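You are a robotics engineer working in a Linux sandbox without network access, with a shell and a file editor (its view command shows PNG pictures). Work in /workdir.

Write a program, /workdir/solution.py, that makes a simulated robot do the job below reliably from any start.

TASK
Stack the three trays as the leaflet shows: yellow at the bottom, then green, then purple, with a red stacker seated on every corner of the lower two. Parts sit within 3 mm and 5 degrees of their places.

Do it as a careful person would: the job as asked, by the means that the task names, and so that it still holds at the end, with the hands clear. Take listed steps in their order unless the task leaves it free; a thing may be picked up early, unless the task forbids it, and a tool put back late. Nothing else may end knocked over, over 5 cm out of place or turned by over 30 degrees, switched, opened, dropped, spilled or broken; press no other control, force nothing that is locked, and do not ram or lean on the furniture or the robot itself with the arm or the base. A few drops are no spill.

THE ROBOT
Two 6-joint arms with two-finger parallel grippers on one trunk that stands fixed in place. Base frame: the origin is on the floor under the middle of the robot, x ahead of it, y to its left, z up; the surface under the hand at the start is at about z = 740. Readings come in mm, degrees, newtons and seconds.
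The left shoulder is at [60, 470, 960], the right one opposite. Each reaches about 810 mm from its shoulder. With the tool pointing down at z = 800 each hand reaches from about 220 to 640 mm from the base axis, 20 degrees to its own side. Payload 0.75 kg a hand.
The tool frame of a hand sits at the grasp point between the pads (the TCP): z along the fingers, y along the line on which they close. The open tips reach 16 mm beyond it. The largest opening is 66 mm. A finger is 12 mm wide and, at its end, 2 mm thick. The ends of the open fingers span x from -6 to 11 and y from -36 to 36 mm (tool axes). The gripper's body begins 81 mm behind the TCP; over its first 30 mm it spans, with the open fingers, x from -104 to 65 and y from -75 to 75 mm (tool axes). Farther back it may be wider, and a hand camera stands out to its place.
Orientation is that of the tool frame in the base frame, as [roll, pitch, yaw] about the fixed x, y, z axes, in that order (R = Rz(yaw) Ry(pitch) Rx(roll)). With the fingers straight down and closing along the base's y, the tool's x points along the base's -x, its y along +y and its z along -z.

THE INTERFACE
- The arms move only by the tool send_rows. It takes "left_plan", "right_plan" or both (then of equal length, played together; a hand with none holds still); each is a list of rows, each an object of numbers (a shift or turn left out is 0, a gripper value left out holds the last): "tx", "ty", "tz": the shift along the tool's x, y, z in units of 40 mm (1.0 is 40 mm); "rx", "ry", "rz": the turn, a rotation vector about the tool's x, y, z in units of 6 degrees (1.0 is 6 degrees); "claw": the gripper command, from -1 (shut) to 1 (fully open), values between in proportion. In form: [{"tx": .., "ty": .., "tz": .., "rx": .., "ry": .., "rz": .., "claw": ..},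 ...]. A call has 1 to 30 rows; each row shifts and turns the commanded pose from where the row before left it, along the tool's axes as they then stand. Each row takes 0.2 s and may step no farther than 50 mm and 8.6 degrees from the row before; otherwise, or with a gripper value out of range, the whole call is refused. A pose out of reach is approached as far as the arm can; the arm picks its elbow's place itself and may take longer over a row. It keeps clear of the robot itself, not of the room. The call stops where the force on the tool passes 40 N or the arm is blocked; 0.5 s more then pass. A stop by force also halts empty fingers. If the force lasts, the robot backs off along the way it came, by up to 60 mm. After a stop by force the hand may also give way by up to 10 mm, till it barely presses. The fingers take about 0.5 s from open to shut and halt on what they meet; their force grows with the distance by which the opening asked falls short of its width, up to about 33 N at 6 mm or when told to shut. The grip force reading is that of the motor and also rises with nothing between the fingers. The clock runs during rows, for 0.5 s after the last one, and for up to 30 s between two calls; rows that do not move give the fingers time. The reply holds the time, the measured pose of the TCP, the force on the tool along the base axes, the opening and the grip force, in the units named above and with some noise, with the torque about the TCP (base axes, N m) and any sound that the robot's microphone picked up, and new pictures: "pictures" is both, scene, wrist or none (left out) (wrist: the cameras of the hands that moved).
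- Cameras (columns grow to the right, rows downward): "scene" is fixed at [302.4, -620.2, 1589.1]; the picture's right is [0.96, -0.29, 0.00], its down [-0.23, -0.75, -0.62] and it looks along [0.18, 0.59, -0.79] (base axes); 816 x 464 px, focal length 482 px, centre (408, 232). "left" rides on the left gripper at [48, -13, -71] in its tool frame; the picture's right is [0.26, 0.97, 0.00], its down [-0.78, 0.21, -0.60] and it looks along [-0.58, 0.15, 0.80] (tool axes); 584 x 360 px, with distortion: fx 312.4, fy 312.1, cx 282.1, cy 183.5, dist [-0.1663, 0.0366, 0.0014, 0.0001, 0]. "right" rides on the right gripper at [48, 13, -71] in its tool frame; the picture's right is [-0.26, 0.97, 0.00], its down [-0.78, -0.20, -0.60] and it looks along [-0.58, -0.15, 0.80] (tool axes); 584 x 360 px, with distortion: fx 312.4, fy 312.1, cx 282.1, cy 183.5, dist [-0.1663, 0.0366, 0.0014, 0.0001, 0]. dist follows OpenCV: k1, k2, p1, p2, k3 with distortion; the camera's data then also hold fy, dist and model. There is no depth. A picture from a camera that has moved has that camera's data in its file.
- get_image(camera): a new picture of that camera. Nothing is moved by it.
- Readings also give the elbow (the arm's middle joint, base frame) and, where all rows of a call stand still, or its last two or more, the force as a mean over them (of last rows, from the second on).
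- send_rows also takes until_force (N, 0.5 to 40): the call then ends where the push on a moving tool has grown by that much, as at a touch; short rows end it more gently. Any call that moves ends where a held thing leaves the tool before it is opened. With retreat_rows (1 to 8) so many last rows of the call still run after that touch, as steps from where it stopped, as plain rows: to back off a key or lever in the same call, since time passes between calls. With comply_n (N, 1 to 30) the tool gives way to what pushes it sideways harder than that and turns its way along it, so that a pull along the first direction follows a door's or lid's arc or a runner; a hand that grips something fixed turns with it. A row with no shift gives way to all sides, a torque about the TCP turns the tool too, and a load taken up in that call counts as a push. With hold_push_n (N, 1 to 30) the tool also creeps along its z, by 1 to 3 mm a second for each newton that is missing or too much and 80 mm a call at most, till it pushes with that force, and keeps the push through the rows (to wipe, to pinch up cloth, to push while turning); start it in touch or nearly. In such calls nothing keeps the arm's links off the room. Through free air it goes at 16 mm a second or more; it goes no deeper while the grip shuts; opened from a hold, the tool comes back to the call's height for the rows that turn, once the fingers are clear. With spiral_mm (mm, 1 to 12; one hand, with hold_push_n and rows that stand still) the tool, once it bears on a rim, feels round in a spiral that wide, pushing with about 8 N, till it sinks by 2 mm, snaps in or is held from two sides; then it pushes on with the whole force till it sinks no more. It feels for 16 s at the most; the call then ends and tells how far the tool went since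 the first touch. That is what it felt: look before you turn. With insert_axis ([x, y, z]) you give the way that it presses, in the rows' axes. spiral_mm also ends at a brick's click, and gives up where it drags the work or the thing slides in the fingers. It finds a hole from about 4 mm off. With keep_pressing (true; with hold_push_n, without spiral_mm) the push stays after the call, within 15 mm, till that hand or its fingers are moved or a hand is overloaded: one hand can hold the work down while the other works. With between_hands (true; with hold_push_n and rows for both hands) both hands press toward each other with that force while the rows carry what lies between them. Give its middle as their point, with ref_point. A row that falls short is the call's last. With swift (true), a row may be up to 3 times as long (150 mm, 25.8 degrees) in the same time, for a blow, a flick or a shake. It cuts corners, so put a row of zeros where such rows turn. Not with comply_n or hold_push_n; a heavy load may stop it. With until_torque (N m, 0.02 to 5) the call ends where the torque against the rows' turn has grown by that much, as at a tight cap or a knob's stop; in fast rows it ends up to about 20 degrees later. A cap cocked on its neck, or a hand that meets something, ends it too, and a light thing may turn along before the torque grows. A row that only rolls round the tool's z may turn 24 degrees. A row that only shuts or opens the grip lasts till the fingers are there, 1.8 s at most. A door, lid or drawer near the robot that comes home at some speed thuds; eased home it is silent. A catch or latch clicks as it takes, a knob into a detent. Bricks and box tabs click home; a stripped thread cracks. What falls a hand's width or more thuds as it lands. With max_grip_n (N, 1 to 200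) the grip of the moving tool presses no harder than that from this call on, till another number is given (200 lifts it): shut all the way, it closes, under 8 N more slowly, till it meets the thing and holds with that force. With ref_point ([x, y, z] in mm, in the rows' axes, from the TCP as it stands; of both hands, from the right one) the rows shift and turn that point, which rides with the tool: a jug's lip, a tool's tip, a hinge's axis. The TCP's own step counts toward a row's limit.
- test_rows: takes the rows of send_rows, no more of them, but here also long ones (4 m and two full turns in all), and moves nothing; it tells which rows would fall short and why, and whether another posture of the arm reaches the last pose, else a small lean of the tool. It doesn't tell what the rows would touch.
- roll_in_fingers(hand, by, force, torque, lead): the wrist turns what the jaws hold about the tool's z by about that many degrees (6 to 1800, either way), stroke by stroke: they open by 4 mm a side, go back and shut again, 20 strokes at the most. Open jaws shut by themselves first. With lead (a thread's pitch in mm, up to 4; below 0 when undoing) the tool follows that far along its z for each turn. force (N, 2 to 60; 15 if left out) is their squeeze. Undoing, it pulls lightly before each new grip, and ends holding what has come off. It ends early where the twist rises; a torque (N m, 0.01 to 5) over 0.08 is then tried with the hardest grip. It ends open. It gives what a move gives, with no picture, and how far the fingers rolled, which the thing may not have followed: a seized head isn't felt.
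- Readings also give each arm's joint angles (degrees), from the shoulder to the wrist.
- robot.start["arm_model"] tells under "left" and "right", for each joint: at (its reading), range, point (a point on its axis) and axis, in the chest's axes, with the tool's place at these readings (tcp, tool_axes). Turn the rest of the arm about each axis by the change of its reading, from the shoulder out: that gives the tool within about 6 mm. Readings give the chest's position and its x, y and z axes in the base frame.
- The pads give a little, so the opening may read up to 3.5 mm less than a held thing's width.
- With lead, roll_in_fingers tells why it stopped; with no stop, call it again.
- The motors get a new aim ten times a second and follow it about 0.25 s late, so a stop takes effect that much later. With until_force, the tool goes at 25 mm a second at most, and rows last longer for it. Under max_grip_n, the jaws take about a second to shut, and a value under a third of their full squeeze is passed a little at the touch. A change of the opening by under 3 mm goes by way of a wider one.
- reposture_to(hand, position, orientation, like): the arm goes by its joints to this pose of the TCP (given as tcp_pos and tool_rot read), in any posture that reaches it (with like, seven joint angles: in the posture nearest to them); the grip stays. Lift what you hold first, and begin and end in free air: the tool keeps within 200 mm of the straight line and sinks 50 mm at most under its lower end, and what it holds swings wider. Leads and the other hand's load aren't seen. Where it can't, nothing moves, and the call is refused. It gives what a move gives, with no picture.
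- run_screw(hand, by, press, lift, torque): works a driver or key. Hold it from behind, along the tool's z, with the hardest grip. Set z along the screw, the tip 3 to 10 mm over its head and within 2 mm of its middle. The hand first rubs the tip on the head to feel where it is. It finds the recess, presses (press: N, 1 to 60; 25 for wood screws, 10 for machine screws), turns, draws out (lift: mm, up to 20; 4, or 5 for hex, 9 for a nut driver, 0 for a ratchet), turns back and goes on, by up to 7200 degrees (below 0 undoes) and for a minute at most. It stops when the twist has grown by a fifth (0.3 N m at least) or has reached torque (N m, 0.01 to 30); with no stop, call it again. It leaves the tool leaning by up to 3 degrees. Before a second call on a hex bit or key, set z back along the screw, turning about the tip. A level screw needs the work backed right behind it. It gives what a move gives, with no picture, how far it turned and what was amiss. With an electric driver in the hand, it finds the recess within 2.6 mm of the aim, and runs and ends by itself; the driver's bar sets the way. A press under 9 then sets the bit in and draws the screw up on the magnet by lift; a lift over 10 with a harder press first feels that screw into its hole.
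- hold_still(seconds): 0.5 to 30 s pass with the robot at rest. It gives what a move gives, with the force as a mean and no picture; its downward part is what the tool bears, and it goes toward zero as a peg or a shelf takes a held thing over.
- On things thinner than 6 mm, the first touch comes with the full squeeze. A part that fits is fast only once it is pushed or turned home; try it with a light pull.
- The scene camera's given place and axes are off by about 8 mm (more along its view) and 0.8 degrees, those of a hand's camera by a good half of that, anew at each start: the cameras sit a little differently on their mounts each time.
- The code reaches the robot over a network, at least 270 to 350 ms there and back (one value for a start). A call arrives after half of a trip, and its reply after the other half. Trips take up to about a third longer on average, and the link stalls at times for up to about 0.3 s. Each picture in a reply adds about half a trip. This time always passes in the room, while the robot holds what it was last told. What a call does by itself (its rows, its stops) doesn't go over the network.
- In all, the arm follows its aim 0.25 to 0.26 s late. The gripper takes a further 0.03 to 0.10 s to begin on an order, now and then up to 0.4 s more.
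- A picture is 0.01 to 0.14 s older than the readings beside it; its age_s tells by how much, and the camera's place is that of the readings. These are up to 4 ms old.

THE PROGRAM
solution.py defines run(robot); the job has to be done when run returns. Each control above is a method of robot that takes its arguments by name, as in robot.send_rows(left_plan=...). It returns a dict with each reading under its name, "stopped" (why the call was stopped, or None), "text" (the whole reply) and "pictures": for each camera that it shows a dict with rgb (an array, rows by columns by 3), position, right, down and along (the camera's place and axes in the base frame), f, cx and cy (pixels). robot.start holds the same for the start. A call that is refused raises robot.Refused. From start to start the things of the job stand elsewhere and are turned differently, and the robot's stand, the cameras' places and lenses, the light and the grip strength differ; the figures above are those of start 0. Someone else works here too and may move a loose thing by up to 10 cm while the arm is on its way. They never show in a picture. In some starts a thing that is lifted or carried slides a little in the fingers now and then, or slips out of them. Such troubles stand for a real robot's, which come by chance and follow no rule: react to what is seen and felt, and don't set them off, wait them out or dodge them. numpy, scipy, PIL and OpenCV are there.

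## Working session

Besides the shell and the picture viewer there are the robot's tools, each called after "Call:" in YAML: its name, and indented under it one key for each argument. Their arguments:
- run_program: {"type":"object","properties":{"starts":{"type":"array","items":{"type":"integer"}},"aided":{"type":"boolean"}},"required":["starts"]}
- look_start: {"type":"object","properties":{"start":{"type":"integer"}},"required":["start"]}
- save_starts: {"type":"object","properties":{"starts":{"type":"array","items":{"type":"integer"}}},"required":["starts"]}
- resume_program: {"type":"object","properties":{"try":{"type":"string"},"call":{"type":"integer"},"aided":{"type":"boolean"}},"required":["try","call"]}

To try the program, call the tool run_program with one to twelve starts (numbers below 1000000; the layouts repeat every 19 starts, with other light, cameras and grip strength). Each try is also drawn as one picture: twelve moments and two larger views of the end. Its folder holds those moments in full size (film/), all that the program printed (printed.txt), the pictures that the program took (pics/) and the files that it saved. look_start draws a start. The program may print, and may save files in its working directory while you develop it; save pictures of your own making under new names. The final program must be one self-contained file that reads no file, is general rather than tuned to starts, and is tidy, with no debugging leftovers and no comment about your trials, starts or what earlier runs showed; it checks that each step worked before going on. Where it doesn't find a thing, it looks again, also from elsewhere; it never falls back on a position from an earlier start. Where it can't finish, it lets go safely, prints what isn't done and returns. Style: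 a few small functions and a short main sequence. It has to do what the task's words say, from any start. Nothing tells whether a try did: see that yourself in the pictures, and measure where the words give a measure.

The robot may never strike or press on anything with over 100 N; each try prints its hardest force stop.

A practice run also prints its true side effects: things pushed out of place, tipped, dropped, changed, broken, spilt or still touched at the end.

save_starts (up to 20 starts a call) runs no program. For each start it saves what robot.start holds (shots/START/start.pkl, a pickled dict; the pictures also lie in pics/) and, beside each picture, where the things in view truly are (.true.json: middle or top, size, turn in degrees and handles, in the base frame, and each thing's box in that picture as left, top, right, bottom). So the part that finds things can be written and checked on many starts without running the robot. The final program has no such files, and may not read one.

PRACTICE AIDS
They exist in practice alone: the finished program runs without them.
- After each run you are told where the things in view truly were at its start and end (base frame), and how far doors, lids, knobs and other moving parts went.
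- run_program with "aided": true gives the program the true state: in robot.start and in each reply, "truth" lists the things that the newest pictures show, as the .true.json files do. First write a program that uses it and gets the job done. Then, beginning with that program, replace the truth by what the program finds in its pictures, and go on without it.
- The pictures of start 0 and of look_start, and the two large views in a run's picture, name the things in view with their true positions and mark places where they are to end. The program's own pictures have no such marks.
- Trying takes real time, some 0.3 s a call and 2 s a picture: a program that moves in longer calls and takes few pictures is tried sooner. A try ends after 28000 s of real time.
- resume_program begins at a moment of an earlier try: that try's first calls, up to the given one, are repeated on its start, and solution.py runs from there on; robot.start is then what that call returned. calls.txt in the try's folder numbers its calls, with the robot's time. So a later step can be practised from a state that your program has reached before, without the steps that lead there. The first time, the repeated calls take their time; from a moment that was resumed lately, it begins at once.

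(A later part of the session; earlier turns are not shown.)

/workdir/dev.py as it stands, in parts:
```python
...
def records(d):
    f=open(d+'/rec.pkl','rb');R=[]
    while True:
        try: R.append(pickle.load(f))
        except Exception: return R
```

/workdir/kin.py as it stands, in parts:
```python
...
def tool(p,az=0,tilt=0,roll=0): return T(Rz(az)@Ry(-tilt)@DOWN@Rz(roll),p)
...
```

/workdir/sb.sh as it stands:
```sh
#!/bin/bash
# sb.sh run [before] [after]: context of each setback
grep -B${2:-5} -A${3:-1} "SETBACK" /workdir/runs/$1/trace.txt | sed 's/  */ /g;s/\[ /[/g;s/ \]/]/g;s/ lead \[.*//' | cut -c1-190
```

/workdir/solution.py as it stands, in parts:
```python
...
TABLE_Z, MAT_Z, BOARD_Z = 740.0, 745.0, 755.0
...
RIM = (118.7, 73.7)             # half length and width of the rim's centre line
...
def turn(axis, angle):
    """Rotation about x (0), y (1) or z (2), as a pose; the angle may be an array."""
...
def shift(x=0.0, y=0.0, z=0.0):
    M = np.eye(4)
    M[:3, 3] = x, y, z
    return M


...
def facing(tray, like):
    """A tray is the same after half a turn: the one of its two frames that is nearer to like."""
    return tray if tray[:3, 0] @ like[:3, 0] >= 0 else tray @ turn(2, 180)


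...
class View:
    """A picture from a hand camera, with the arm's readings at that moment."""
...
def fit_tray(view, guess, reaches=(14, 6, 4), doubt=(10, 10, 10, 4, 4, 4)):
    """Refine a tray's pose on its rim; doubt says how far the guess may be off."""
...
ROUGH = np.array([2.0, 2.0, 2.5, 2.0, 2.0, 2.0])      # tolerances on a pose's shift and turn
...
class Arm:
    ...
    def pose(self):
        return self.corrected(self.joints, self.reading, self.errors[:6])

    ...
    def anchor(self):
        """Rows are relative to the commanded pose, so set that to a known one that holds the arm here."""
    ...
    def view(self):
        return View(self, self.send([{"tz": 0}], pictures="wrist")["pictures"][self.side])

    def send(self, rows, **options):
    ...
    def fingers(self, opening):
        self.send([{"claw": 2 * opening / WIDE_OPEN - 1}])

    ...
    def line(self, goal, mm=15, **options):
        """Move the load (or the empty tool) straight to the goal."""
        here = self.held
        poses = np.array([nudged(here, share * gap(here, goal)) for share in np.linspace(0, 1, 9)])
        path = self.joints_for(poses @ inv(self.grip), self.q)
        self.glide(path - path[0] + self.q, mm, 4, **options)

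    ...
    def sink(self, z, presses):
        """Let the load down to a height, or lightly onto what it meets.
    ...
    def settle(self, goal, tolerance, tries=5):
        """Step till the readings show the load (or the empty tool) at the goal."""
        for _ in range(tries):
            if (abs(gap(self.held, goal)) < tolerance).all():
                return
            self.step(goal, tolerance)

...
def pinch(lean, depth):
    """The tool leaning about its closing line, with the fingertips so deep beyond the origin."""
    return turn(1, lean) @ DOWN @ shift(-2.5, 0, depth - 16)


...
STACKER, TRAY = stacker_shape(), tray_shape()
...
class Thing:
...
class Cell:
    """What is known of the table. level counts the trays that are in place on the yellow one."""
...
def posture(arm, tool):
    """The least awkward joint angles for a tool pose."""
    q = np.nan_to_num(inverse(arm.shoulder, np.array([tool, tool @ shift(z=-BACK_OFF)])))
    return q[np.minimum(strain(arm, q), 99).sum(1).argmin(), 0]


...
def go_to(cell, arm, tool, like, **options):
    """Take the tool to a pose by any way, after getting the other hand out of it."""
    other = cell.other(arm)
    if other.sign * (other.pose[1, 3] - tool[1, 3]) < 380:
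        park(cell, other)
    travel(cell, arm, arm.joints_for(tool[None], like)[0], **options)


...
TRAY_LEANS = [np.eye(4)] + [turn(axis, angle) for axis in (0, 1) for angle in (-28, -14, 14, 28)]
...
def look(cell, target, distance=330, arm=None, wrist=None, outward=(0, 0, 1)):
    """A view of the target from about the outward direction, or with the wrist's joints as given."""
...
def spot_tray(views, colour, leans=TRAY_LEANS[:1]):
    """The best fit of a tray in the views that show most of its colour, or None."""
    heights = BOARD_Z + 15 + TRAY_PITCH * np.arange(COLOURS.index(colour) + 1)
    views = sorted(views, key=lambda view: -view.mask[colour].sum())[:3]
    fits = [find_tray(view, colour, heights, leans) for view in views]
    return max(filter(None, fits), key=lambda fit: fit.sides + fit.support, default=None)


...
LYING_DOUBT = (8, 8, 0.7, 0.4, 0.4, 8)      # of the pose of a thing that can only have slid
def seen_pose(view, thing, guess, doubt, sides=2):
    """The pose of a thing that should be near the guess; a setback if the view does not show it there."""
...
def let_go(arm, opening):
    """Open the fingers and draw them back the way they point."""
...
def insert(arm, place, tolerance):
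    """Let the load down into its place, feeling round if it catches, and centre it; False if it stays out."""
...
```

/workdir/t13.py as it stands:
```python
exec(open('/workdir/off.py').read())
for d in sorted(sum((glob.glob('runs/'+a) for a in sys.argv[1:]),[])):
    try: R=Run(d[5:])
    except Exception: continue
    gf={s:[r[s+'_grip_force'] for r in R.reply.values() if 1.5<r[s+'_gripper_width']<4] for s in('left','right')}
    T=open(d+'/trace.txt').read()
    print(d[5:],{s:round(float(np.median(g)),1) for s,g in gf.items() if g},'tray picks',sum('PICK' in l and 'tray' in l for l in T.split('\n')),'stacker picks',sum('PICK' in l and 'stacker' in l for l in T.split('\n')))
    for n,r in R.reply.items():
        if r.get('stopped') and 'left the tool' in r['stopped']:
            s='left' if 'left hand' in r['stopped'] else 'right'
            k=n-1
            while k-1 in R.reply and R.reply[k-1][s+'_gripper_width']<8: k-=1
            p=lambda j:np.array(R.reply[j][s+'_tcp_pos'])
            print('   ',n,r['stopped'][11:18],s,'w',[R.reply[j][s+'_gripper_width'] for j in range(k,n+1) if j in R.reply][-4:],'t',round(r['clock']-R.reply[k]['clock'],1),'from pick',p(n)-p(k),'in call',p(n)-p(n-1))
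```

Call:
run_program:
  starts: [20,21,24,27,29,30,31,32,35,37]
  aided: true

```text
start 20: the program ran to its end; ended at 616 s after 362 calls; force stops 0; side effects: none; picture: runs/022_start20/film.png
truly, at the start (base frame, mm): egg tray middle [481.0, -74.0, 755.0], turned -180.0 degrees; pea soup tray middle [523.0, 316.0, 765.0], turned -93.0 degrees; berry puree tray middle [347.0, 325.0, 765.0], turned -93.0 degrees; corner stacker middle [336.0, -215.0, 776.0], turned -95.0 degrees; corner stacker middle [347.0, -310.0, 776.0], turned -169.0 degrees; corner stacker middle [281.0, -375.0, 776.0], turned -152.0 degrees; corner stacker middle [425.0, -264.0, 776.0], turned 73.0 degrees; corner stacker middle [432.0, -362.0, 776.0], turned 62.0 degrees; corner stacker middle [583.0, -190.0, 761.0], turned 127.0 degrees; corner stacker middle [499.0, -344.0, 776.0], turned 52.0 degrees; corner stacker middle [498.0, -443.0, 761.0], turned -45.0 degrees; green mat middle [479.0, -15.0, 742.0], turned -90.0 degrees; stacker board middle [402.0, -294.0, 747.0], turned -95.0 degrees; tray board middle [435.0, 321.0, 747.0], turned -93.0 degrees; stacking leaflet middle [769.0, 19.0, 873.0], turned -99.0 degrees
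truly, at the end (base frame, mm): egg tray middle [467.0, 0.0, 755.0], turned 91.0 degrees; pea soup tray middle [466.0, 1.0, 799.0], turned -89.0 degrees; berry puree tray middle [465.0, 2.0, 843.0], turned 91.0 degrees; corner stacker middle [529.0, -105.0, 821.0], turned 91.0 degrees; corner stacker middle [530.0, -106.0, 777.0], turned 91.0 degrees; corner stacker middle [406.0, -108.0, 777.0], turned 1.0 degrees; corner stacker middle [402.0, 108.0, 821.0], turned -89.0 degrees; corner stacker middle [403.0, 107.0, 777.0], turned -89.0 degrees; corner stacker middle [405.0, -107.0, 821.0], turned 1.0 degrees; stacker board middle [402.0, -294.0, 747.0], turned -95.0 degrees; tray board middle [435.0, 321.0, 747.0], turned -93.0 degrees; green mat middle [479.0, -15.0, 742.0], turned -90.0 degrees
The trays are stacked.
t 616.0 calls 362

start 21: the program ran to its end; ended at 650 s after 359 calls; force stops 0; side effects: none; picture: runs/022_start21/film.png
truly, at the start (base frame, mm): egg tray middle [497.0, -47.0, 755.0], turned 106.0 degrees; pea soup tray middle [553.0, 239.0, 765.0], turned -85.0 degrees; berry puree tray middle [364.0, 331.0, 765.0], turned -93.0 degrees; corner stacker middle [424.0, -220.0, 776.0], turned -143.0 degrees; corner stacker middle [414.0, -325.0, 776.0], turned 0.0 degrees; corner stacker middle [312.0, -361.0, 761.0], turned -106.0 degrees; corner stacker middle [478.0, -292.0, 776.0], turned -47.0 degrees; corner stacker middle [449.0, -480.0, 761.0], turned 126.0 degrees; corner stacker middle [645.0, -250.0, 757.0], turned 106.0 degrees; corner stacker middle [585.0, -320.0, 776.0], turned 160.0 degrees; corner stacker middle [515.0, -366.0, 776.0], turned -141.0 degrees; stacker board middle [486.0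, -325.0, 747.0], turned -90.0 degrees; green mat middle [536.0, -35.0, 742.0], turned -90.0 degrees; tray board middle [478.0, 261.0, 747.0], turned -95.0 degrees
truly, at the end (base frame, mm): egg tray middle [497.0, -30.0, 755.0], turned 90.0 degrees; pea soup tray middle [496.0, -30.0, 799.0], turned -90.0 degrees; berry puree tray middle [496.0, -29.0, 843.0], turned 90.0 degrees; corner stacker middle [560.0, 78.0, 777.0], turned 180.0 degrees; corner stacker middle [434.0, 78.0, 777.0], turned -90.0 degrees; corner stacker middle [434.0, -137.0, 777.0], turned 0.0 degrees; corner stacker middle [433.0, -138.0, 821.0], turned 0.0 degrees; corner stacker middle [433.0, 78.0, 821.0], turned -90.0 degrees; corner stacker middle [558.0, 77.0, 821.0], turned 180.0 degrees; stacker board middle [486.0, -325.0, 747.0], turned -90.0 degrees; tray board middle [478.0, 261.0, 747.0], turned -95.0 degrees; green mat middle [536.0, -35.0, 742.0], turned -90.0 degrees
The trays are stacked.
t 649.6 calls 359

start 24: the program ran to its end; ended at 645 s after 351 calls; force stops 0; side effects: none; picture: runs/022_start24/film.png
truly, at the start (base frame, mm): egg tray middle [470.0, 39.0, 755.0], turned -85.0 degrees; pea soup tray middle [518.0, 387.0, 765.0], turned -83.0 degrees; berry puree tray middle [343.0, 367.0, 765.0], turned -83.0 degrees; corner stacker middle [345.0, -107.0, 757.0], turned -10.0 degrees; corner stacker middle [348.0, -267.0, 776.0], turned 2.0 degrees; corner stacker middle [325.0, -354.0, 776.0], turned 77.0 degrees; corner stacker middle [417.0, -248.0, 776.0], turned -79.0 degrees; corner stacker middle [423.0, -337.0, 776.0], turned 92.0 degrees; corner stacker middle [562.0, -196.0, 761.0], turned -58.0 degrees; corner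 stacker middle [522.0, -300.0, 776.0], turned -80.0 degrees; corner stacker middle [526.0, -364.0, 776.0], turned -144.0 degrees; stacker board middle [420.0, -264.0, 747.0], turned -88.0 degrees; green mat middle [470.0, 39.0, 742.0], turned -85.0 degrees; tray board middle [430.0, 377.0, 747.0], turned -83.0 degrees; stacking leaflet middle [754.0, 103.0, 873.0], turned -82.0 degrees
truly, at the end (base frame, mm): egg tray middle [458.0, 14.0, 755.0], turned -87.0 degrees; pea soup tray middle [457.0, 14.0, 799.0], turned -87.0 degrees; berry puree tray middle [457.0, 14.0, 843.0], turned 93.0 degrees; corner stacker middle [514.0, 125.0, 777.0], turned -177.0 degrees; corner stacker middle [514.0, 125.0, 821.0], turned -177.0 degrees; corner stacker middle [402.0, -97.0, 777.0], turned 3.0 degrees; corner stacker middle [527.0, -90.0, 777.0], turned 94.0 degrees; corner stacker middle [390.0, 117.0, 777.0], turned -87.0 degrees; corner stacker middle [389.0, 118.0, 821.0], turned -87.0 degrees; corner stacker middle [526.0, -89.0, 821.0], turned 93.0 degrees; corner stacker middle [401.0, -96.0, 821.0], turned 3.0 degrees; stacker board middle [420.0, -264.0, 747.0], turned -88.0 degrees; tray board middle [430.0, 377.0, 747.0], turned -83.0 degrees; green mat middle [470.0, 39.0, 742.0], turned -85.0 degrees; stacking leaflet middle [754.0, 103.0, 873.0], turned -82.0 degrees
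The trays are stacked.
t 645.2 calls 351

start 27: the program ran to its end; ended at 777 s after 414 calls; force stops 0; side effects: none; picture: runs/022_start27/film.png
truly, at the start (base frame, mm): egg tray middle [461.0, 36.0, 755.0], turned -88.0 degrees; pea soup tray middle [567.0, 397.0, 765.0], turned 150.0 degrees; berry puree tray middle [338.0, 334.0, 765.0], turned -90.0 degrees; corner stacker middle [383.0, -208.0, 776.0], turned -159.0 degrees; corner stacker middle [408.0, -290.0, 776.0], turned 125.0 degrees; corner stacker middle [386.0, -436.0, 761.0], turned 78.0 degrees; corner stacker middle [455.0, -188.0, 776.0], turned -3.0 degrees; corner stacker middle [436.0, -347.0, 776.0], turned 90.0 degrees; corner stacker middle [539.0, -122.0, 760.0], turned -26.0 degrees; corner stacker middle [582.0, -238.0, 761.0], turned 166.0 degrees; corner stacker middle [536.0, -305.0, 776.0], turned 117.0 degrees; green mat middle [461.0, 36.0, 742.0], turned -88.0 degrees; stacker board middle [436.0, -275.0, 747.0], turned -90.0 degrees; tray board middle [426.0, 334.0, 747.0], turned -90.0 degrees
truly, at the end (base frame, mm): egg tray middle [458.0, 36.0, 755.0], turned -88.0 degrees; pea soup tray middle [457.0, 36.0, 799.0], turned 92.0 degrees; berry puree tray middle [457.0, 35.0, 843.0], turned -88.0 degrees; corner stacker middle [400.0, -74.0, 777.0], turned 2.0 degrees; corner stacker middle [524.0, -69.0, 821.0], turned 92.0 degrees; corner stacker middle [391.0, 141.0, 821.0], turned -88.0 degrees; corner stacker middle [525.0, -69.0, 777.0], turned 92.0 degrees; corner stacker middle [516.0, 146.0, 821.0], turned -178.0 degrees; corner stacker middle [516.0, 146.0, 777.0], turned -178.0 degrees; corner stacker middle [399.0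, -74.0, 821.0], turned 2.0 degrees; corner stacker middle [391.0, 141.0, 777.0], turned -88.0 degrees; tray board middle [426.0, 334.0, 747.0], turned -90.0 degrees; stacker board middle [436.0, -275.0, 747.0], turned -90.0 degrees; green mat middle [461.0, 36.0, 742.0], turned -88.0 degrees
Setback: the stacker is not where it should be
The trays are stacked.
t 777.2 calls 414

start 29: the program ran to its end; ended at 763 s after 430 calls; force stops 0; side effects: none; picture: runs/022_start29/film.png
truly, at the start (base frame, mm): egg tray middle [509.0, -26.0, 755.0], turned -90.0 degrees; pea soup tray middle [611.0, 358.0, 765.0], turned -86.0 degrees; berry puree tray middle [393.0, 338.0, 765.0], turned 80.0 degrees; corner stacker middle [440.0, -177.0, 760.0], turned -17.0 degrees; corner stacker middle [373.0, -324.0, 776.0], turned -124.0 degrees; corner stacker middle [465.0, -374.0, 776.0], turned -5.0 degrees; corner stacker middle [486.0, -253.0, 776.0], turned 180.0 degrees; corner stacker middle [485.0, -475.0, 761.0], turned -66.0 degrees; corner stacker middle [556.0, -249.0, 776.0], turned 51.0 degrees; corner stacker middle [558.0, -325.0, 776.0], turned 0.0 degrees; corner stacker middle [640.0, -368.0, 761.0], turned -134.0 degrees; green mat middle [509.0, -26.0, 742.0], turned -90.0 degrees; stacker board middle [486.0, -325.0, 747.0], turned -90.0 degrees; tray board middle [483.0, 269.0, 747.0], turned -85.0 degrees
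truly, at the end (base frame, mm): egg tray middle [480.0, -8.0, 755.0], turned -92.0 degrees; pea soup tray middle [479.0, -7.0, 799.0], turned -92.0 degrees; berry puree tray middle [479.0, -6.0, 843.0], turned 88.0 degrees; corner stacker middle [421.0, 102.0, 777.0], turned -92.0 degrees; corner stacker middle [539.0, -117.0, 777.0], turned 89.0 degrees; corner stacker middle [414.0, -113.0, 777.0], turned -2.0 degrees; corner stacker middle [539.0, -116.0, 821.0], turned 89.0 degrees; corner stacker middle [414.0, -113.0, 821.0], turned -2.0 degrees; corner stacker middle [420.0, 102.0, 821.0], turned -92.0 degrees; corner stacker middle [546.0, 98.0, 777.0], turned 178.0 degrees; corner stacker middle [545.0, 99.0, 821.0], turned 178.0 degrees; stacker board middle [486.0, -325.0, 747.0], turned -90.0 degrees; tray board middle [483.0, 269.0, 747.0], turned -85.0 degrees; green mat middle [508.0, -26.0, 742.0], turned -90.0 degrees
Setback: the stacker is not where it should be
The trays are stacked.
t 762.9 calls 430

start 30: the program ran to its end; ended at 1139 s after 609 calls; force stops 1, the hardest at 40 N; side effects: none; picture: runs/022_start30/film.png
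truly, at the start (base frame, mm): egg tray middle [568.0, -58.0, 755.0], turned -163.0 degrees; pea soup tray middle [607.0, 281.0, 765.0], turned -88.0 degrees; berry puree tray middle [431.0, 276.0, 765.0], turned -88.0 degrees; corner stacker middle [409.0, -235.0, 757.0], turned -73.0 degrees; corner stacker middle [393.0, -357.0, 761.0], turned -151.0 degrees; corner stacker middle [506.0, -401.0, 776.0], turned -172.0 degrees; corner stacker middle [571.0, -255.0, 776.0], turned 128.0 degrees; corner stacker middle [549.0, -491.0, 761.0], turned -99.0 degrees; corner stacker middle [664.0, -209.0, 776.0], turned -109.0 degrees; corner stacker middle [605.0, -354.0, 776.0], turned -75.0 degrees; corner stacker middle [682.0, -368.0, 776.0], turned 19.0 degrees; stacker board middle [566.0, -312.0, 747.0], turned -86.0 degrees; green mat middle [586.0, -35.0, 742.0], turned -90.0 degrees
truly, at the end (base frame, mm): egg tray middle [536.0, -14.0, 755.0], turned -89.0 degrees; pea soup tray middle [535.0, -14.0, 799.0], turned -89.0 degrees; berry puree tray middle [535.0, -13.0, 843.0], turned 91.0 degrees; corner stacker middle [471.0, 93.0, 821.0], turned -89.0 degrees; corner stacker middle [599.0, -120.0, 821.0], turned 91.0 degrees; corner stacker middle [600.0, -120.0, 777.0], turned 91.0 degrees; corner stacker middle [474.0, -123.0, 821.0], turned 1.0 degrees; corner stacker middle [475.0, -122.0, 777.0], turned 1.0 degrees; corner stacker middle [472.0, 92.0, 777.0], turned -89.0 degrees; tray board middle [519.0, 279.0, 747.0], turned -88.0 degrees; stacker board middle [566.0, -312.0, 747.0], turned -86.0 degrees; green mat middle [586.0, -35.0, 742.0], turned -90.0 degrees
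Setback: the yellow tray is not held fast
Setback: stopped in row 10 (left hand): the held thing left the tool; the commanded pose is now the measured one
Setback: stopped in row 3 (left hand): the force on the tool passed its limit at 40 N (the readings are from after the stop); the commanded pose is now the measured one
The trays are stacked.
t 1138.4 calls 609

start 31: the program ran to its end; ended at 776 s after 418 calls; force stops 0; side effects: none; picture: runs/022_start31/film.png
truly, at the start (base frame, mm): egg tray middle [525.0, 13.0, 755.0], turned -15.0 degrees; pea soup tray middle [565.0, 326.0, 765.0], turned -84.0 degrees; berry puree tray middle [390.0, 307.0, 765.0], turned -84.0 degrees; corner stacker middle [318.0, -220.0, 761.0], turned 65.0 degrees; corner stacker middle [338.0, -328.0, 761.0], turned -119.0 degrees; corner stacker middle [492.0, -446.0, 757.0], turned 30.0 degrees; corner stacker middle [490.0, -213.0, 776.0], turned -174.0 degrees; corner stacker middle [551.0, -427.0, 757.0], turned -147.0 degrees; corner stacker middle [543.0, -133.0, 772.0], turned -50.0 degrees; corner stacker middle [598.0, -266.0, 776.0], turned 172.0 degrees; corner stacker middle [627.0, -347.0, 776.0], turned 141.0 degrees; stacker board middle [521.0, -271.0, 747.0], turned -83.0 degrees; green mat middle [536.0, 15.0, 742.0], turned -90.0 degrees
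truly, at the end (base frame, mm): egg tray middle [490.0, 28.0, 755.0], turned 90.0 degrees; pea soup tray middle [489.0, 29.0, 799.0], turned -90.0 degrees; berry puree tray middle [489.0, 30.0, 843.0], turned -90.0 degrees; corner stacker middle [427.0, -80.0, 777.0], turned 0.0 degrees; corner stacker middle [426.0, 137.0, 821.0], turned -90.0 degrees; corner stacker middle [552.0, 136.0, 777.0], turned 180.0 degrees; corner stacker middle [426.0, -79.0, 821.0], turned 0.0 degrees; corner stacker middle [552.0, -79.0, 777.0], turned 90.0 degrees; corner stacker middle [427.0, 136.0, 777.0], turned -90.0 degrees; corner stacker middle [551.0, -79.0, 821.0], turned 90.0 degrees; tray board middle [478.0, 316.0, 747.0], turned -84.0 degrees; stacker board middle [521.0, -271.0, 747.0], turned -83.0 degrees; green mat middle [536.0, 15.0, 742.0], turned -90.0 degrees
The trays are stacked.
t 775.5 calls 418

start 32: the program ran to its end; ended at 737 s after 414 calls; force stops 0; side effects: none; picture: runs/022_start32/film.png
truly, at the start (base frame, mm): egg tray middle [537.0, 54.0, 755.0], turned 87.0 degrees; pea soup tray middle [574.0, 370.0, 765.0], turned -90.0 degrees; berry puree tray middle [398.0, 370.0, 765.0], turned -90.0 degrees; corner stacker middle [415.0, -120.0, 776.0], turned 115.0 degrees; corner stacker middle [331.0, -203.0, 761.0], turned 101.0 degrees; corner stacker middle [423.0, -364.0, 767.0], turned -42.0 degrees; corner stacker middle [497.0, -132.0, 776.0], turned 177.0 degrees; corner stacker middle [446.0, -266.0, 776.0], turned -149.0 degrees; corner stacker middle [558.0, -153.0, 776.0], turned -90.0 degrees; corner stacker middle [550.0, -233.0, 776.0], turned -132.0 degrees; corner stacker middle [524.0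, -362.0, 761.0], turned 91.0 degrees; green mat middle [509.0, 75.0, 742.0], turned -91.0 degrees; stacker board middle [486.0, -225.0, 747.0], turned -90.0 degrees; tray board middle [486.0, 370.0, 747.0], turned -90.0 degrees
truly, at the end (base frame, mm): egg tray middle [484.0, 53.0, 755.0], turned 89.0 degrees; pea soup tray middle [484.0, 54.0, 799.0], turned -91.0 degrees; berry puree tray middle [484.0, 55.0, 843.0], turned -91.0 degrees; corner stacker middle [545.0, -55.0, 777.0], turned 89.0 degrees; corner stacker middle [422.0, 162.0, 821.0], turned -91.0 degrees; corner stacker middle [545.0, -53.0, 821.0], turned 89.0 degrees; corner stacker middle [421.0, -54.0, 777.0], turned -1.0 degrees; corner stacker middle [423.0, 161.0, 777.0], turned -91.0 degrees; corner stacker middle [420.0, -53.0, 821.0], turned -1.0 degrees; tray board middle [486.0, 370.0, 747.0], turned -90.0 degrees; stacker board middle [486.0, -227.0, 747.0], turned -90.0 degrees; green mat middle [509.0, 75.0, 742.0], turned -91.0 degrees
Setback: the stacker is not where it should be
The trays are stacked.
t 737.3 calls 414

start 35: the program ran to its end; ended at 2452 s after 1290 calls; force stops 0; side effects: none; picture: runs/022_start35/film.png
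truly, at the start (base frame, mm): egg tray middle [550.0, 15.0, 755.0], turned -89.0 degrees; pea soup tray middle [612.0, 302.0, 765.0], turned -92.0 degrees; berry puree tray middle [436.0, 307.0, 765.0], turned -92.0 degrees; corner stacker middle [397.0, -109.0, 761.0], turned 51.0 degrees; corner stacker middle [478.0, -243.0, 776.0], turned 159.0 degrees; corner stacker middle [384.0, -356.0, 757.0], turned -74.0 degrees; corner stacker middle [578.0, -195.0, 776.0], turned -9.0 degrees; corner stacker middle [550.0, -340.0, 776.0], turned -49.0 degrees; corner stacker middle [678.0, -147.0, 757.0], turned -51.0 degrees; corner stacker middle [663.0, -273.0, 776.0], turned 22.0 degrees; corner stacker middle [624.0, -372.0, 776.0], turned -98.0 degrees; green mat middle [550.0, 15.0, 742.0], turned -89.0 degrees; tray board middle [524.0, 305.0, 747.0], turned -92.0 degrees; stacker board middle [563.0, -291.0, 747.0], turned -98.0 degrees
truly, at the end (base frame, mm): egg tray middle [511.0, 8.0, 755.0], turned -89.0 degrees; pea soup tray middle [511.0, 8.0, 799.0], turned -89.0 degrees; berry puree tray middle [571.0, -33.0, 830.0], turned 66.0 degrees; corner stacker middle [450.0, -101.0, 777.0], turned 1.0 degrees; corner stacker middle [572.0, 117.0, 821.0], turned -179.0 degrees; corner stacker middle [450.0, -103.0, 823.0], turned 1.0 degrees; corner stacker middle [571.0, 117.0, 777.0], turned -179.0 degrees; corner stacker middle [447.0, 114.0, 821.0], turned -89.0 degrees; tray board middle [524.0, 305.0, 747.0], turned -92.0 degrees; stacker board middle [563.0, -291.0, 747.0], turned -98.0 degrees
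Setback: stopped in row 12 (left hand): the held thing left the tool; the commanded pose is now the measured one
Setback: the green tray is not where it should be
Setback: a stacker is missing
Planning anew: the green tray has shifted
Setback: stopped in row 4 (left hand): the held thing left the tool; the commanded pose is now the measured one
Setback: the green tray is not held fast
Setback: the green tray is not where it should be
Setback: a pose is out of the right arm's reach
Setback: the stacker does not show in the fingers
Setback: the purple tray is not held fast
Setback: the purple tray is not where it should be
Setback: found no way to move the purple tray
Setback: found no way to move the purple tray
Setback: found no way to move the purple tray
Not in place: the purple tray
t 2451.5 calls 1290

start 37: the program ran to its end; ended at 835 s after 442 calls; force stops 0; side effects: none; picture: runs/022_start37/film.png
truly, at the start (base frame, mm): egg tray middle [514.0, 64.0, 755.0], turned 52.0 degrees; pea soup tray middle [601.0, 452.0, 765.0], turned 98.0 degrees; berry puree tray middle [392.0, 398.0, 765.0], turned -99.0 degrees; corner stacker middle [399.0, -138.0, 776.0], turned 87.0 degrees; corner stacker middle [309.0, -193.0, 757.0], turned -13.0 degrees; corner stacker middle [441.0, -367.0, 767.0], turned -63.0 degrees; corner stacker middle [451.0, -158.0, 776.0], turned -93.0 degrees; corner stacker middle [471.0, -301.0, 776.0], turned 90.0 degrees; corner stacker middle [544.0, -154.0, 776.0], turned 167.0 degrees; corner stacker middle [616.0, -226.0, 757.0], turned 152.0 degrees; corner stacker middle [524.0, -395.0, 761.0], turned 165.0 degrees; green mat middle [546.0, 59.0, 742.0], turned -100.0 degrees; stacker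 board middle [470.0, -228.0, 747.0], turned -90.0 degrees; tray board middle [479.0, 384.0, 747.0], turned -99.0 degrees
truly, at the end (base frame, mm): egg tray middle [506.0, 37.0, 755.0], turned 86.0 degrees; pea soup tray middle [505.0, 38.0, 799.0], turned 86.0 degrees; berry puree tray middle [506.0, 37.0, 843.0], turned -94.0 degrees; corner stacker middle [574.0, 141.0, 821.0], turned 176.0 degrees; corner stacker middle [437.0, -66.0, 821.0], turned -4.0 degrees; corner stacker middle [575.0, 140.0, 777.0], turned 176.0 degrees; corner stacker middle [450.0, 148.0, 777.0], turned -94.0 degrees; corner stacker middle [450.0, 149.0, 821.0], turned -94.0 degrees; corner stacker middle [436.0, -66.0, 777.0], turned -4.0 degrees; stacker board middle [470.0, -228.0, 747.0], turned -90.0 degrees; tray board middle [479.0, 384.0, 747.0], turned -99.0 degrees; green mat middle [546.0, 59.0, 742.0], turned -100.0 degrees
Setback: the stacker is not where it should be
The trays are stacked.
t 835.0 calls 442
```

```bash
cd /workdir && cp -r src src_022; python3 t13.py '022*' | grep -A3 -E "start(30|35)"; ./sb.sh 022_start35 4 0 | grep -v "sits\|STOPPED" | cut -c1-165
```

```text
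022_start30 {'left': 21.9, 'right': 22.2} tray picks 7 stacker picks 13
    75 row 1 ( right w [2.8, 0.0, 0.0] t 3.1 from pick [ 1.1  1.2 52.3] in call [-0.6 -0.3 -0.2]
    271 row 10  left w [3.2, 3.2, 3.2, 0.0] t 7.4 from pick [ -25.  -174.9  100. ] in call [ -22.7 -174.2   55.5]
022_start31 {'left': 32.9} tray picks 4 stacker picks 13
--
022_start35 {'left': 26.0} tray picks 13 stacker picks 23
    219 row 12  left w [2.8, 2.8, 2.8, 0.0] t 8.1 from pick [ -61.3 -216.1  100.5] in call [ -60.6 -215.2   54.9]
    534 row 4 ( left w [2.6, 2.8, 0.0] t 3.6 from pick [-8.1  7.5 87.9] in call [-7.6  7.8 43.4]
    708 row 4 ( left w [3.5, 3.5, 4.3, 0.0] t 17.7 from pick [-107.8 -252.2  144.3] in call [-4.1  7.7 48. ]
 220 425.9 SETBACK stopped in row 12 (left hand): the held thing left the tool; the commanded pose is now the measured one
--
 316 610.7 PICK left green tray [626.7 274.3 784.1] y179.0 t6.9 tool [621.2 200.3 782.9] y176.0 t154.3 to [510.3 7.3 808.8] y90.5 t0.0 True
 317 614.4 travel right [25 5 100 0 75 44] [-0. -0.6 2.5 0.2 0.1 -0.5]
 318 617.3 travel left [-33 46 64 23 54 -42] [-0.3 -0.1 -1.5 -0.1 -0. -0.]
 319 618.4 SETBACK the green tray is not where it should be
--
 477 925.8 line [0.2 -0.7 0.4 -0.6 -0.1 -0.2]
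 478 926.9 seen green tray [508.6 8.1 809.9] y90.8 t0.2 [-0.2 -0.3 0.1 -0. -0.1 -0.1] sides 2 sup 0.99 | err [-1.3 -1.9 0.9] y-89.0 t0
 478 926.9 seat_stacker ok
 478 926.9 SETBACK a stacker is missing
--
 523 1010.4 PICK left green tray [502.7 11.4 821.4] y90.6 t2.8 tool [429.4 10.4 831.9] y91.0 t171.4 to [636.8 274.7 775.] y108.3 t0.0 True
 524 1014.1 travel right [25 5 100 0 75 57] [0.6 0. 2.4 0.2 -0.2 0.1]
 525 1019.2 travel left [-48 51 42 -8 84 42] [-0.4 0.7 -0.3 0.2 -0.1 0.1]
 526 1020.5 seen green tray [507.4 18.2 818.4] y90.6 t4.4 [4.7 6.9 -3.1 0.1 1.5 0.] sides 3 sup 0.81 | err [-3.3 8.2 9.4] y-89.0 t0
 526 1020.5 SETBACK the green tray has shifted
--
 532 1029.8 fingers 0 2.6
 533 1031.7 line [-0.5 -0.1 -0.3 -0. -0.2 0.1]
 533 1031.7 SET_DOWN
 535 1034.6 SETBACK stopped in row 4 (left hand): the held thing left the tool; the commanded pose is now the measured one
--
 586 1127.2 line [-0.5 -1. 1.6 -0.1 -0. -0.]
 588 1130.3 sink 3.6
 589 1131.6 fingers 0 2.8
 590 1133.5 line [-0.9 1.3 -5.9 0.4 0.4 0.4]
 590 1133.5 SETBACK the green tray is not held fast
--
 701 1354.5 travel left [-49 54 42 -5 78 41] [-1.8 -0.5 -2.6 -0.1 0.3 -0.2]
 702 1355.5 SETBACK the green tray is not where it should be
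--
 702 1355.5 RECOVER
 707 1362.0 line [0. 0.9 -1.9 0.3 0.2 0.1]
 707 1362.0 SET_DOWN
 709 1364.9 SETBACK stopped in row 4 (left hand): the held thing left the tool; the commanded pose is now the measured one
--
 926 1780.2 fingers 0 40.0
 927 1782.1 line [-0.9 -1.9 -4.3 -0.3 0.4 -0.5]
 928 1783.2 grip [672.6 -150. 801.2] y-2.3 t90.2 [-1.1 1.8 0.5 0. -0.1 0.4] ['0.53/-11', '0.54/-11', '0.50/-11'] | err [-4.4 -4. 2.2] y161.0 t90
 928 1783.2 SET_DOWN
 928 1783.2 SETBACK a pose is out of the right arm's reach
 928 1783.2 RECOVER
 933 1789.8 line [-1.6 0.4 -2.1 0.2 0.1 0.1]
 933 1789.8 SET_DOWN
 934 1791.7 travel right [24 53 75 -64 -11 56] [0.7 0.7 0.8 0.3 -0.3 0.1]
 935 1792.8 SETBACK the stacker does not show in the fingers
--
 981 1878.0 line [0.6 -0.6 -0. 0.2 -0.2 0.1]
 982 1879.7 line [-0.9 0.6 -0.4 -0.2 0.2 -0.3]
 983 1881.0 fingers 0 33.4
 984 1882.7 line [-1.6 -0.5 -3.8 -0.3 0.4 -0.1]
 985 1883.8 SETBACK the stacker does not show in the fingers
--
 990 1890.2 line [0.4 -0.6 -0.1 -0.3 0.1 -0.2]
 990 1890.2 SET_DOWN
 991 1891.8 travel right [20 61 49 41 41 -64] [-1.1 0.3 0.4 0. -0.3 0.2]
 992 1892.9 grip [682.3 -137.9 795.9] y140.9 t89.8 [-11.8 1.4 9.3 16. -0.2 19.8] ['0.21/-82', '0.29/-72', '0.66/29'] | err [-4.7 -3.9 2.9] y97.0 t90
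 992 1892.9 SETBACK a pose is out of the right arm's reach
--
1094 2096.5 line [-1.6 0.1 0.5 0.2 0.3 -0.3]
1096 2099.6 sink 3.2
1097 2101.2 fingers 0 2.8
1098 2102.9 line [1.2 -0.8 2.3 -0.1 -0.4 -0.2]
1098 2102.9 SETBACK the purple tray is not held fast
1098 2102.9 RECOVER
1100 2105.1 SETBACK stopped in row 1 (left hand): the held thing left the tool; the commanded pose is now the measured one
--
1163 2223.4 STIR [0. -0. 6.9 0.3 0.6 0.] 1.5
1164 2226.6 STIR [1.1 -0.5 7.1 0.2 0.3 0.1] 2.5
1165 2228.1 sink [0.9 -0.3 7. 0.2 0.3 0.2]
1166 2230.2 line [1.3 -0.8 0.1 0.3 0. -0.1]
1167 2231.3 SETBACK the purple tray is not where it should be
1167 2231.3 seen purple tray None sides 1 sup 0.07 
1167 2231.3 RECOVER
1173 2239.2 SETBACK stopped in row 4 (left hand): the held thing left the tool; the commanded pose is now the measured one
--
1210 2303.4 purple tray [571.7 -36.2 840.7] y-114.2 t12.4
1210 2303.4 green tray [508.4 7. 808.9] y90.9 t0.6
1210 2303.4 yellow tray [510.1 6.9 764.9] y90.6 t0.7
1210 2303.4 CLEAR_TRAY
1210 2303.4 SETBACK found no way to move the purple tray
--
1248 2372.8 purple tray [571.5 -36.2 840.6] y-114.3 t12.6
1248 2372.8 green tray [508.4 7. 808.9] y90.9 t0.6
1248 2372.8 yellow tray [510.1 6.9 764.9] y90.6 t0.7
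1248 2372.8 CLEAR_TRAY
1248 2372.8 SETBACK found no way to move the purple tray
--
1286 2440.8 purple tray [571.5 -36. 840.6] y-114.3 t12.8
1286 2440.8 green tray [508.4 7. 808.9] y90.9 t0.6
1286 2440.8 yellow tray [510.1 6.9 764.9] y90.6 t0.7
1286 2440.8 CLEAR_TRAY
1286 2440.8 SETBACK found no way to move the purple tray
```

View /workdir/runs/022_start35/film.png

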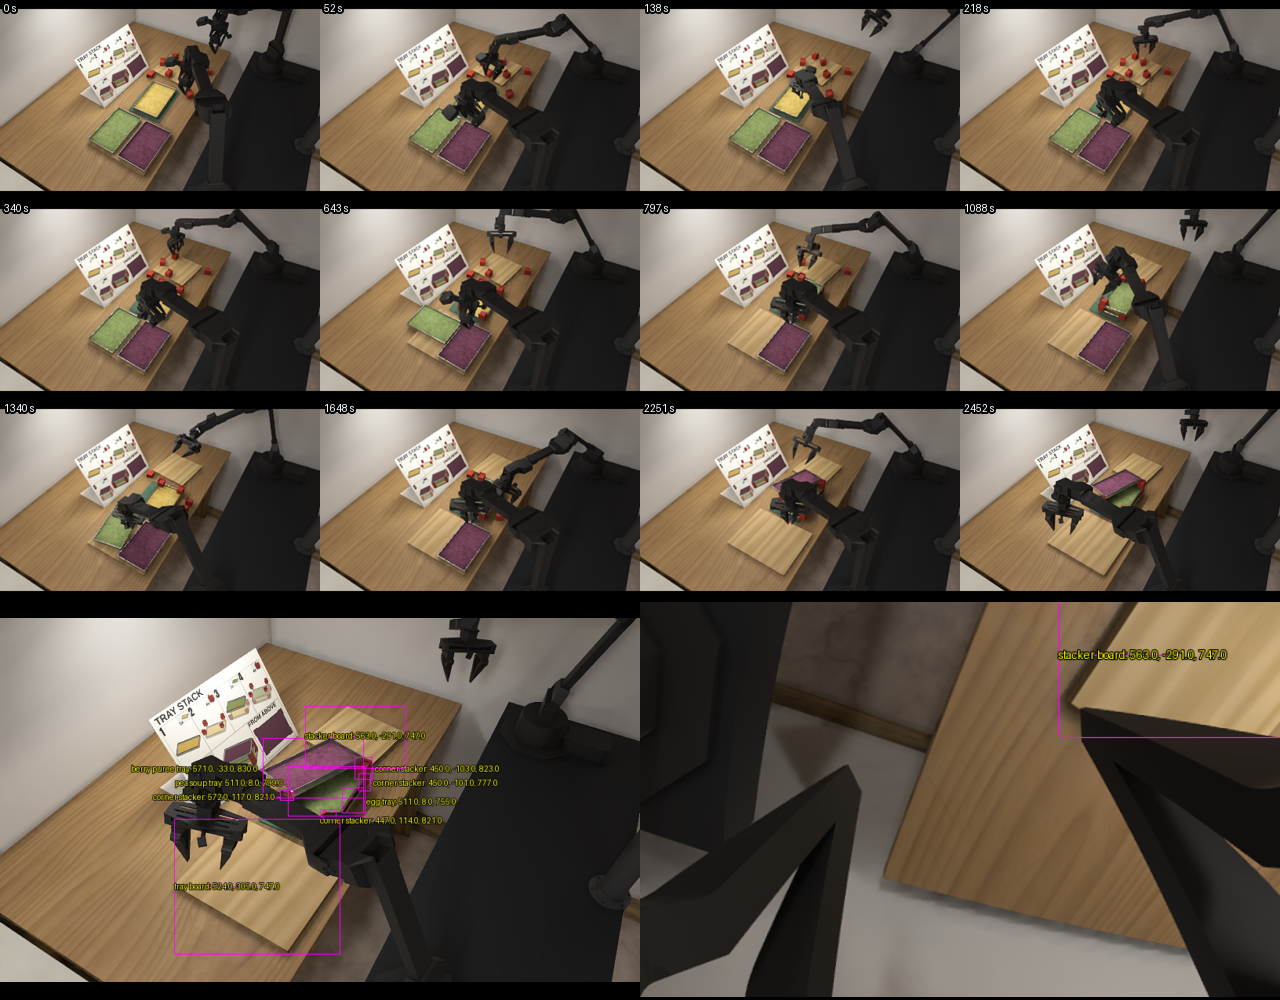

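```bash
cd /workdir && cat > t18.py <<'X'
# all tray grips
import dev,glob,sys,re,numpy as np
rows=[]
for d in sorted(sum((glob.glob('runs/'+a) for a in sys.argv[1:]),[])):
    R={r[1]:r[3] for r in dev.records(d) if r[0]=='reply'};L=open(d+'/trace.txt').read().split('\n')
    for i,l in enumerate(L):
        if 'PICK' in l and 'tray' in l:
            side=l.split('PICK ')[1].split()[0];t=re.findall(r' t([\d.]+)',l);sk=ez=None
            for m in L[i+1:i+20]:
                if 'SETBACK' in m: break
                if '| err' in m: ez=m.split('| err')[1].split(']')[0].split()[-1]
                if 'sink' in m: sk=m.split('sink')[1].split()[0];lead=m.split('[')[1].split()[1]
                if 'fingers 0' in m:
                    n=int(m.split()[0]);W=[];F=R[n][side+'_grip_force']
                    while n in R and R[n][side+'_gripper_width']<9 and (not W or W[-1]>0): W.append(R[n][side+'_gripper_width']);n+=1
                    W=[w for k,w in enumerate(W) if k==0 or w!=W[k-1]]
                    rows.append((round(F),d[-2:],l.split()[0],f'tilt {float(t[0]):.0f} lean {180-float(t[1]):.0f} sink {sk} lead {lead} ez {ez}',*W));break
for r in sorted(rows):
    if r[0]<30 or r[-1]==0: print(*r)
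X
python3 t18.py '02[12]*'
```

```text
22 30 114 tilt 0 lean 40 sink 3.7 lead 0.2 ez -0.4 2.8 3.0 2.8
22 30 260 tilt 0 lean 16 sink 1.7 lead 0.4 ez -0.6 2.8 3.2 0.0
22 30 313 tilt 12 lean 12 sink 0.0 lead -0.3 ez -1. 3.0 2.8 3.0 2.8
22 30 365 tilt 0 lean 16 sink 1.4 lead 0. ez -0.5 2.8 3.0 3.2 3.5 3.2 3.5 3.7 3.5
22 30 428 tilt 0 lean 16 sink 1.0 lead -0.4 ez -0. 2.8 3.2 3.7 3.9 3.7
22 30 586 tilt 1 lean 24 sink 1.7 lead 0.3 ez 0. 2.8 3.0 3.2 3.0
22 30 64 tilt 0 lean 40 sink 3.2 lead 0.1 ez -0.7 2.8 0.0
24 19 197 tilt 0 lean 16 sink 4.2 lead 0.8 ez 1.7 2.8 3.0 2.8
24 19 332 tilt 0 lean 16 sink 4.5 lead 1.4 ez 0.6 2.8 3.0 2.8
24 19 67 tilt 0 lean 32 sink 3.7 lead 0.1 ez 0.6 2.8 3.0 2.8
24 22 188 tilt 1 lean 1 sink 1.9 lead 0.6 ez 0.4 2.7
24 22 338 tilt 1 lean 8 sink 2.0 lead 1.2 ez 0.6 2.8 2.7 2.8
24 22 66 tilt 1 lean 1 sink 2.7 lead 0.5 ez 0.1 2.7
25 26 187 tilt 0 lean 8 sink 0.8 lead -0. ez 1. 2.8
25 26 376 tilt 1 lean 8 sink -0.1 lead 0. ez 1.3 2.8
25 35 807 tilt 0 lean 8 sink 3.1 lead 0.8 ez 1. 2.8
26 25 149 tilt 9 lean 14 sink 0.2 lead -3.3 ez 1.4 2.6 2.9 2.6 2.9
26 25 169 tilt 7 lean 7 sink 3.2 lead 0.4 ez 0.1 2.6 2.9 2.6
26 25 190 tilt 7 lean 7 sink 3.9 lead 0.2 ez 0.4 2.6
26 25 311 tilt 1 lean 16 sink 1.8 lead 0.5 ez 1.2 2.6 2.9 0.0
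26 25 366 tilt 11 lean 11 sink 2.0 lead 0.4 ez 0.4 2.6
26 25 418 tilt 0 lean 16 sink 2.6 lead 0.4 ez 0.3 2.6 2.9 0.0
26 25 472 tilt 8 lean 8 sink -1.0 lead -0.4 ez 0.5 2.9 2.6
26 25 525 tilt 1 lean 16 sink 1.4 lead -0.1 ez 1.2 2.6 2.9
26 25 64 tilt 0 lean 0 sink 2.3 lead 0.4 ez -0.1 2.6 2.9 2.6
26 25 701 tilt 0 lean 16 sink 2.2 lead 0.7 ez 0.5 2.6 2.9
26 26 72 tilt 0 lean 0 sink 2.9 lead 0.7 ez 0.2 2.8
26 34 251 tilt 1 lean 16 sink 0.8 lead -0.2 ez 1.2 2.7 2.9 3.0 3.1 3.0
26 34 510 tilt 0 lean 16 sink -0.2 lead 0.2 ez 1.1 2.7 2.9 3.1 3.8 4.3 5.2 4.3
26 34 63 tilt 0 lean 16 sink 2.5 lead 0.1 ez -0.1 2.7 2.9 2.7
26 35 1090 tilt 0 lean 8 sink 3.2 lead 1.1 ez 0.3 2.8 0.0
26 35 1141 tilt 0 lean 8 sink 3.4 lead 0.9 ez -0.3 2.8 3.8 3.7 5.0 4.9 3.8 3.7 3.6 3.5 2.9 4.1 4.2 0.0
26 35 207 tilt 0 lean 8 sink 2.9 lead 0.7 ez 0.8 2.8 0.0
26 35 263 tilt 19 lean 21 sink -0.1 lead -0.6 ez 1.2 3.1 2.8 3.6 2.8
26 35 362 tilt 0 lean 24 sink 4.3 lead 0.4 ez 0.5 2.8 3.7 3.5 4.2 4.7 4.9 4.0 3.8
26 35 526 tilt 4 lean 9 sink -1.2 lead -0.1 ez 8.4 2.6 2.8 0.0
26 35 578 tilt 3 lean 9 sink 3.6 lead 0.7 ez 0.1 2.8 3.4 3.5 3.6 3.7 3.8 4.2 2.8
26 35 65 tilt 0 lean 16 sink 3.6 lead 0.1 ez 1.2 2.8
26 35 690 tilt 0 lean 8 sink 2.7 lead 0.5 ez 1. 2.8 3.5 4.3 0.0
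26 35 755 tilt 4 lean 9 sink 2.4 lead 0.4 ez 1.2 2.8
27 25 85 tilt 8 lean 13 sink 0.8 lead -0.1 ez 0.8 2.9 2.6 2.9 2.6 2.9
28 20 182 tilt 0 lean 0 sink 1.9 lead 0.5 ez 0.1 2.5 2.7
28 20 334 tilt 0 lean 8 sink 3.2 lead 1. ez -0.7 2.7
28 20 64 tilt 0 lean 0 sink 2.2 lead 0.4 ez 0.1 2.7
```

```bash
cd /workdir && cat > x_grip.py <<'X'

def run(robot):
    import sys,os;sys.path.insert(0,'/workdir');import dev
    cv2.setNumThreads(1);np.set_printoptions(precision=1,suppress=True)
    st=os.getcwd().split('start')[-1];cell=Cell(robot)
    for r in dev.records('/workdir/runs/022_start'+st):
        if r[0]=='view': getattr(cell,r[2]['side']).errors=r[2]['errors']
    x,y={'30':(431,276),'35':(436,307)}[st];arm=cell.left;out=open('out.txt','w',buffering=1)
    def rel():
        r=arm.send([{"tz":0}],pictures="wrist");v=View(arm,r['pictures']['left']);t=[t for t in r['truth'] if 'berry' in t['name']][0]
        f=fit_tray(v,arm.held,(14,8,5,4),(4,4,4,10,10,3));p=inv(f.pose)@arm.pose@[2.5,0,16,1]
        return f"[w{arm.width} d{-p[2]:.1f} t{t['tilt']}]"
    for lean,flip,presses in [(0,0,(.2,.5)),(16,0,(.2,.5)),(-16,0,(.2,.5)),(16,0,(.5,1.5)),(-16,0,(.5,1.5)),(8,0,(.5,1.5)),(-8,0,(.5,1.5)),(0,0,(.5,1.5))]:
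        o=[lean,presses]
        try:
            P=spot_tray([look(cell,(x,y,BOARD_Z),330,arm)],'purple',TRAY_LEANS).pose;P=facing(P,turn(2,90))
            th=Thing('purple tray',TRAY,P)
            gs=[shift(y=RIM[1])@turn(2,f)@shift(z=abs(lean)/12-10)@pinch(lean,0) for f in(0,180)]
            g=min(gs,key=lambda g:abs(posture(arm,P@g)[5]-60));tool=P@g
            go_to(cell,arm,tool@shift(z=-65),posture(arm,tool),opening=66)
            P=seen_pose(arm.view(),th,P,LYING_DOUBT);tool=P@g
            arm.line(tool@shift(z=-25),opening=12);arm.settle(tool@shift(z=-25),ROUGH);arm.line(tool,10);arm.settle(tool,ROUGH,2)
            arm.sink(tool[2,3]-(3 if presses[0]<.3 else 12),presses=presses);o.append(f'dz{arm.pose[2,3]-tool[2,3]:.1f} lead{(arm.aim-arm.joints)[1]:.1f}')
            arm.fingers(0);arm.load,arm.grip=th,inv(g);o.append(rel())
            arm.line(shift(z=25)@P,5);o.append(rel())
            robot.hold_still(seconds=8);o.append(rel())
            for pace in(10,28):
                arm.line(shift(z=85)@P,pace);arm.line(shift(z=25)@P,pace);o.append(rel())
            arm.line(shift(z=3)@P,8);let_go(arm,12)
        except Setback as e:
            o.append(str(e)[:60]);arm.send([{"tz":0}]);cell.right.anchor();let_go(arm,12)
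        print(*o,file=out)
X
cat src/*.py x_grip.py > solution.py
```

```text
(no output)
```

Call:
run_program:
  starts: [30,35]
  aided: true

```text
start 30: the program ran to its end; ended at 277 s after 150 calls; force stops 4, the hardest at 40 N; side effects: none; picture: runs/023_start30/film.png
truly, at the start (base frame, mm): egg tray middle [568.0, -58.0, 755.0], turned -163.0 degrees; pea soup tray middle [607.0, 281.0, 765.0], turned -88.0 degrees; berry puree tray middle [431.0, 276.0, 765.0], turned -88.0 degrees; corner stacker middle [409.0, -235.0, 757.0], turned -73.0 degrees; corner stacker middle [393.0, -357.0, 761.0], turned -151.0 degrees; corner stacker middle [506.0, -401.0, 776.0], turned -172.0 degrees; corner stacker middle [571.0, -255.0, 776.0], turned 128.0 degrees; corner stacker middle [549.0, -491.0, 761.0], turned -99.0 degrees; corner stacker middle [664.0, -209.0, 776.0], turned -109.0 degrees; corner stacker middle [605.0, -354.0, 776.0], turned -75.0 degrees; corner stacker middle [682.0, -368.0, 776.0], turned 19.0 degrees; stacker board middle [566.0, -312.0, 747.0], turned -86.0 degrees; green mat middle [586.0, -35.0, 742.0], turned -90.0 degrees
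truly, at the end (base frame, mm): egg tray middle [568.0, -58.0, 755.0], turned -163.0 degrees; pea soup tray middle [608.0, 281.0, 765.0], turned -88.0 degrees; berry puree tray middle [424.0, 280.0, 765.0], turned -89.0 degrees; corner stacker middle [409.0, -235.0, 757.0], turned -73.0 degrees; corner stacker middle [393.0, -357.0, 761.0], turned -151.0 degrees; corner stacker middle [506.0, -401.0, 776.0], turned -172.0 degrees; corner stacker middle [571.0, -255.0, 776.0], turned 128.0 degrees; corner stacker middle [549.0, -491.0, 761.0], turned -99.0 degrees; corner stacker middle [664.0, -209.0, 776.0], turned -109.0 degrees; corner stacker middle [605.0, -354.0, 776.0], turned -75.0 degrees; corner stacker middle [682.0, -368.0, 776.0], turned 19.0 degrees; tray board middle [520.0, 279.0, 747.0], turned -88.0 degrees; stacker board middle [566.0, -312.0, 747.0], turned -86.0 degrees; green mat middle [586.0, -35.0, 742.0], turned -90.0 degrees

start 35: the program ran to its end; ended at 257 s after 136 calls; force stops 5, the hardest at 40 N; side effects: none; picture: runs/023_start35/film.png
truly, at the start (base frame, mm): egg tray middle [550.0, 15.0, 755.0], turned -89.0 degrees; pea soup tray middle [612.0, 302.0, 765.0], turned -92.0 degrees; berry puree tray middle [436.0, 307.0, 765.0], turned -92.0 degrees; corner stacker middle [397.0, -109.0, 761.0], turned 51.0 degrees; corner stacker middle [478.0, -243.0, 776.0], turned 159.0 degrees; corner stacker middle [384.0, -356.0, 757.0], turned -74.0 degrees; corner stacker middle [578.0, -195.0, 776.0], turned -9.0 degrees; corner stacker middle [550.0, -340.0, 776.0], turned -49.0 degrees; corner stacker middle [678.0, -147.0, 757.0], turned -51.0 degrees; corner stacker middle [663.0,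 -273.0, 776.0], turned 22.0 degrees; corner stacker middle [624.0, -372.0, 776.0], turned -98.0 degrees; green mat middle [550.0, 15.0, 742.0], turned -89.0 degrees; tray board middle [524.0, 305.0, 747.0], turned -92.0 degrees; stacker board middle [563.0, -291.0, 747.0], turned -98.0 degrees
truly, at the end (base frame, mm): egg tray middle [550.0, 15.0, 755.0], turned -89.0 degrees; pea soup tray middle [613.0, 302.0, 765.0], turned -92.0 degrees; berry puree tray middle [447.0, 308.0, 765.0], turned -91.0 degrees; corner stacker middle [397.0, -109.0, 761.0], turned 51.0 degrees; corner stacker middle [478.0, -243.0, 776.0], turned 159.0 degrees; corner stacker middle [384.0, -356.0, 757.0], turned -74.0 degrees; corner stacker middle [578.0, -195.0, 776.0], turned -9.0 degrees; corner stacker middle [550.0, -340.0, 776.0], turned -49.0 degrees; corner stacker middle [678.0, -147.0, 757.0], turned -51.0 degrees; corner stacker middle [663.0, -273.0, 776.0], turned 22.0 degrees; corner stacker middle [624.0, -372.0, 776.0], turned -98.0 degrees; tray board middle [525.0, 304.0, 747.0], turned -92.0 degrees; green mat middle [550.0, 15.0, 742.0], turned -89.0 degrees; stacker board middle [563.0, -291.0, 747.0], turned -98.0 degrees
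```

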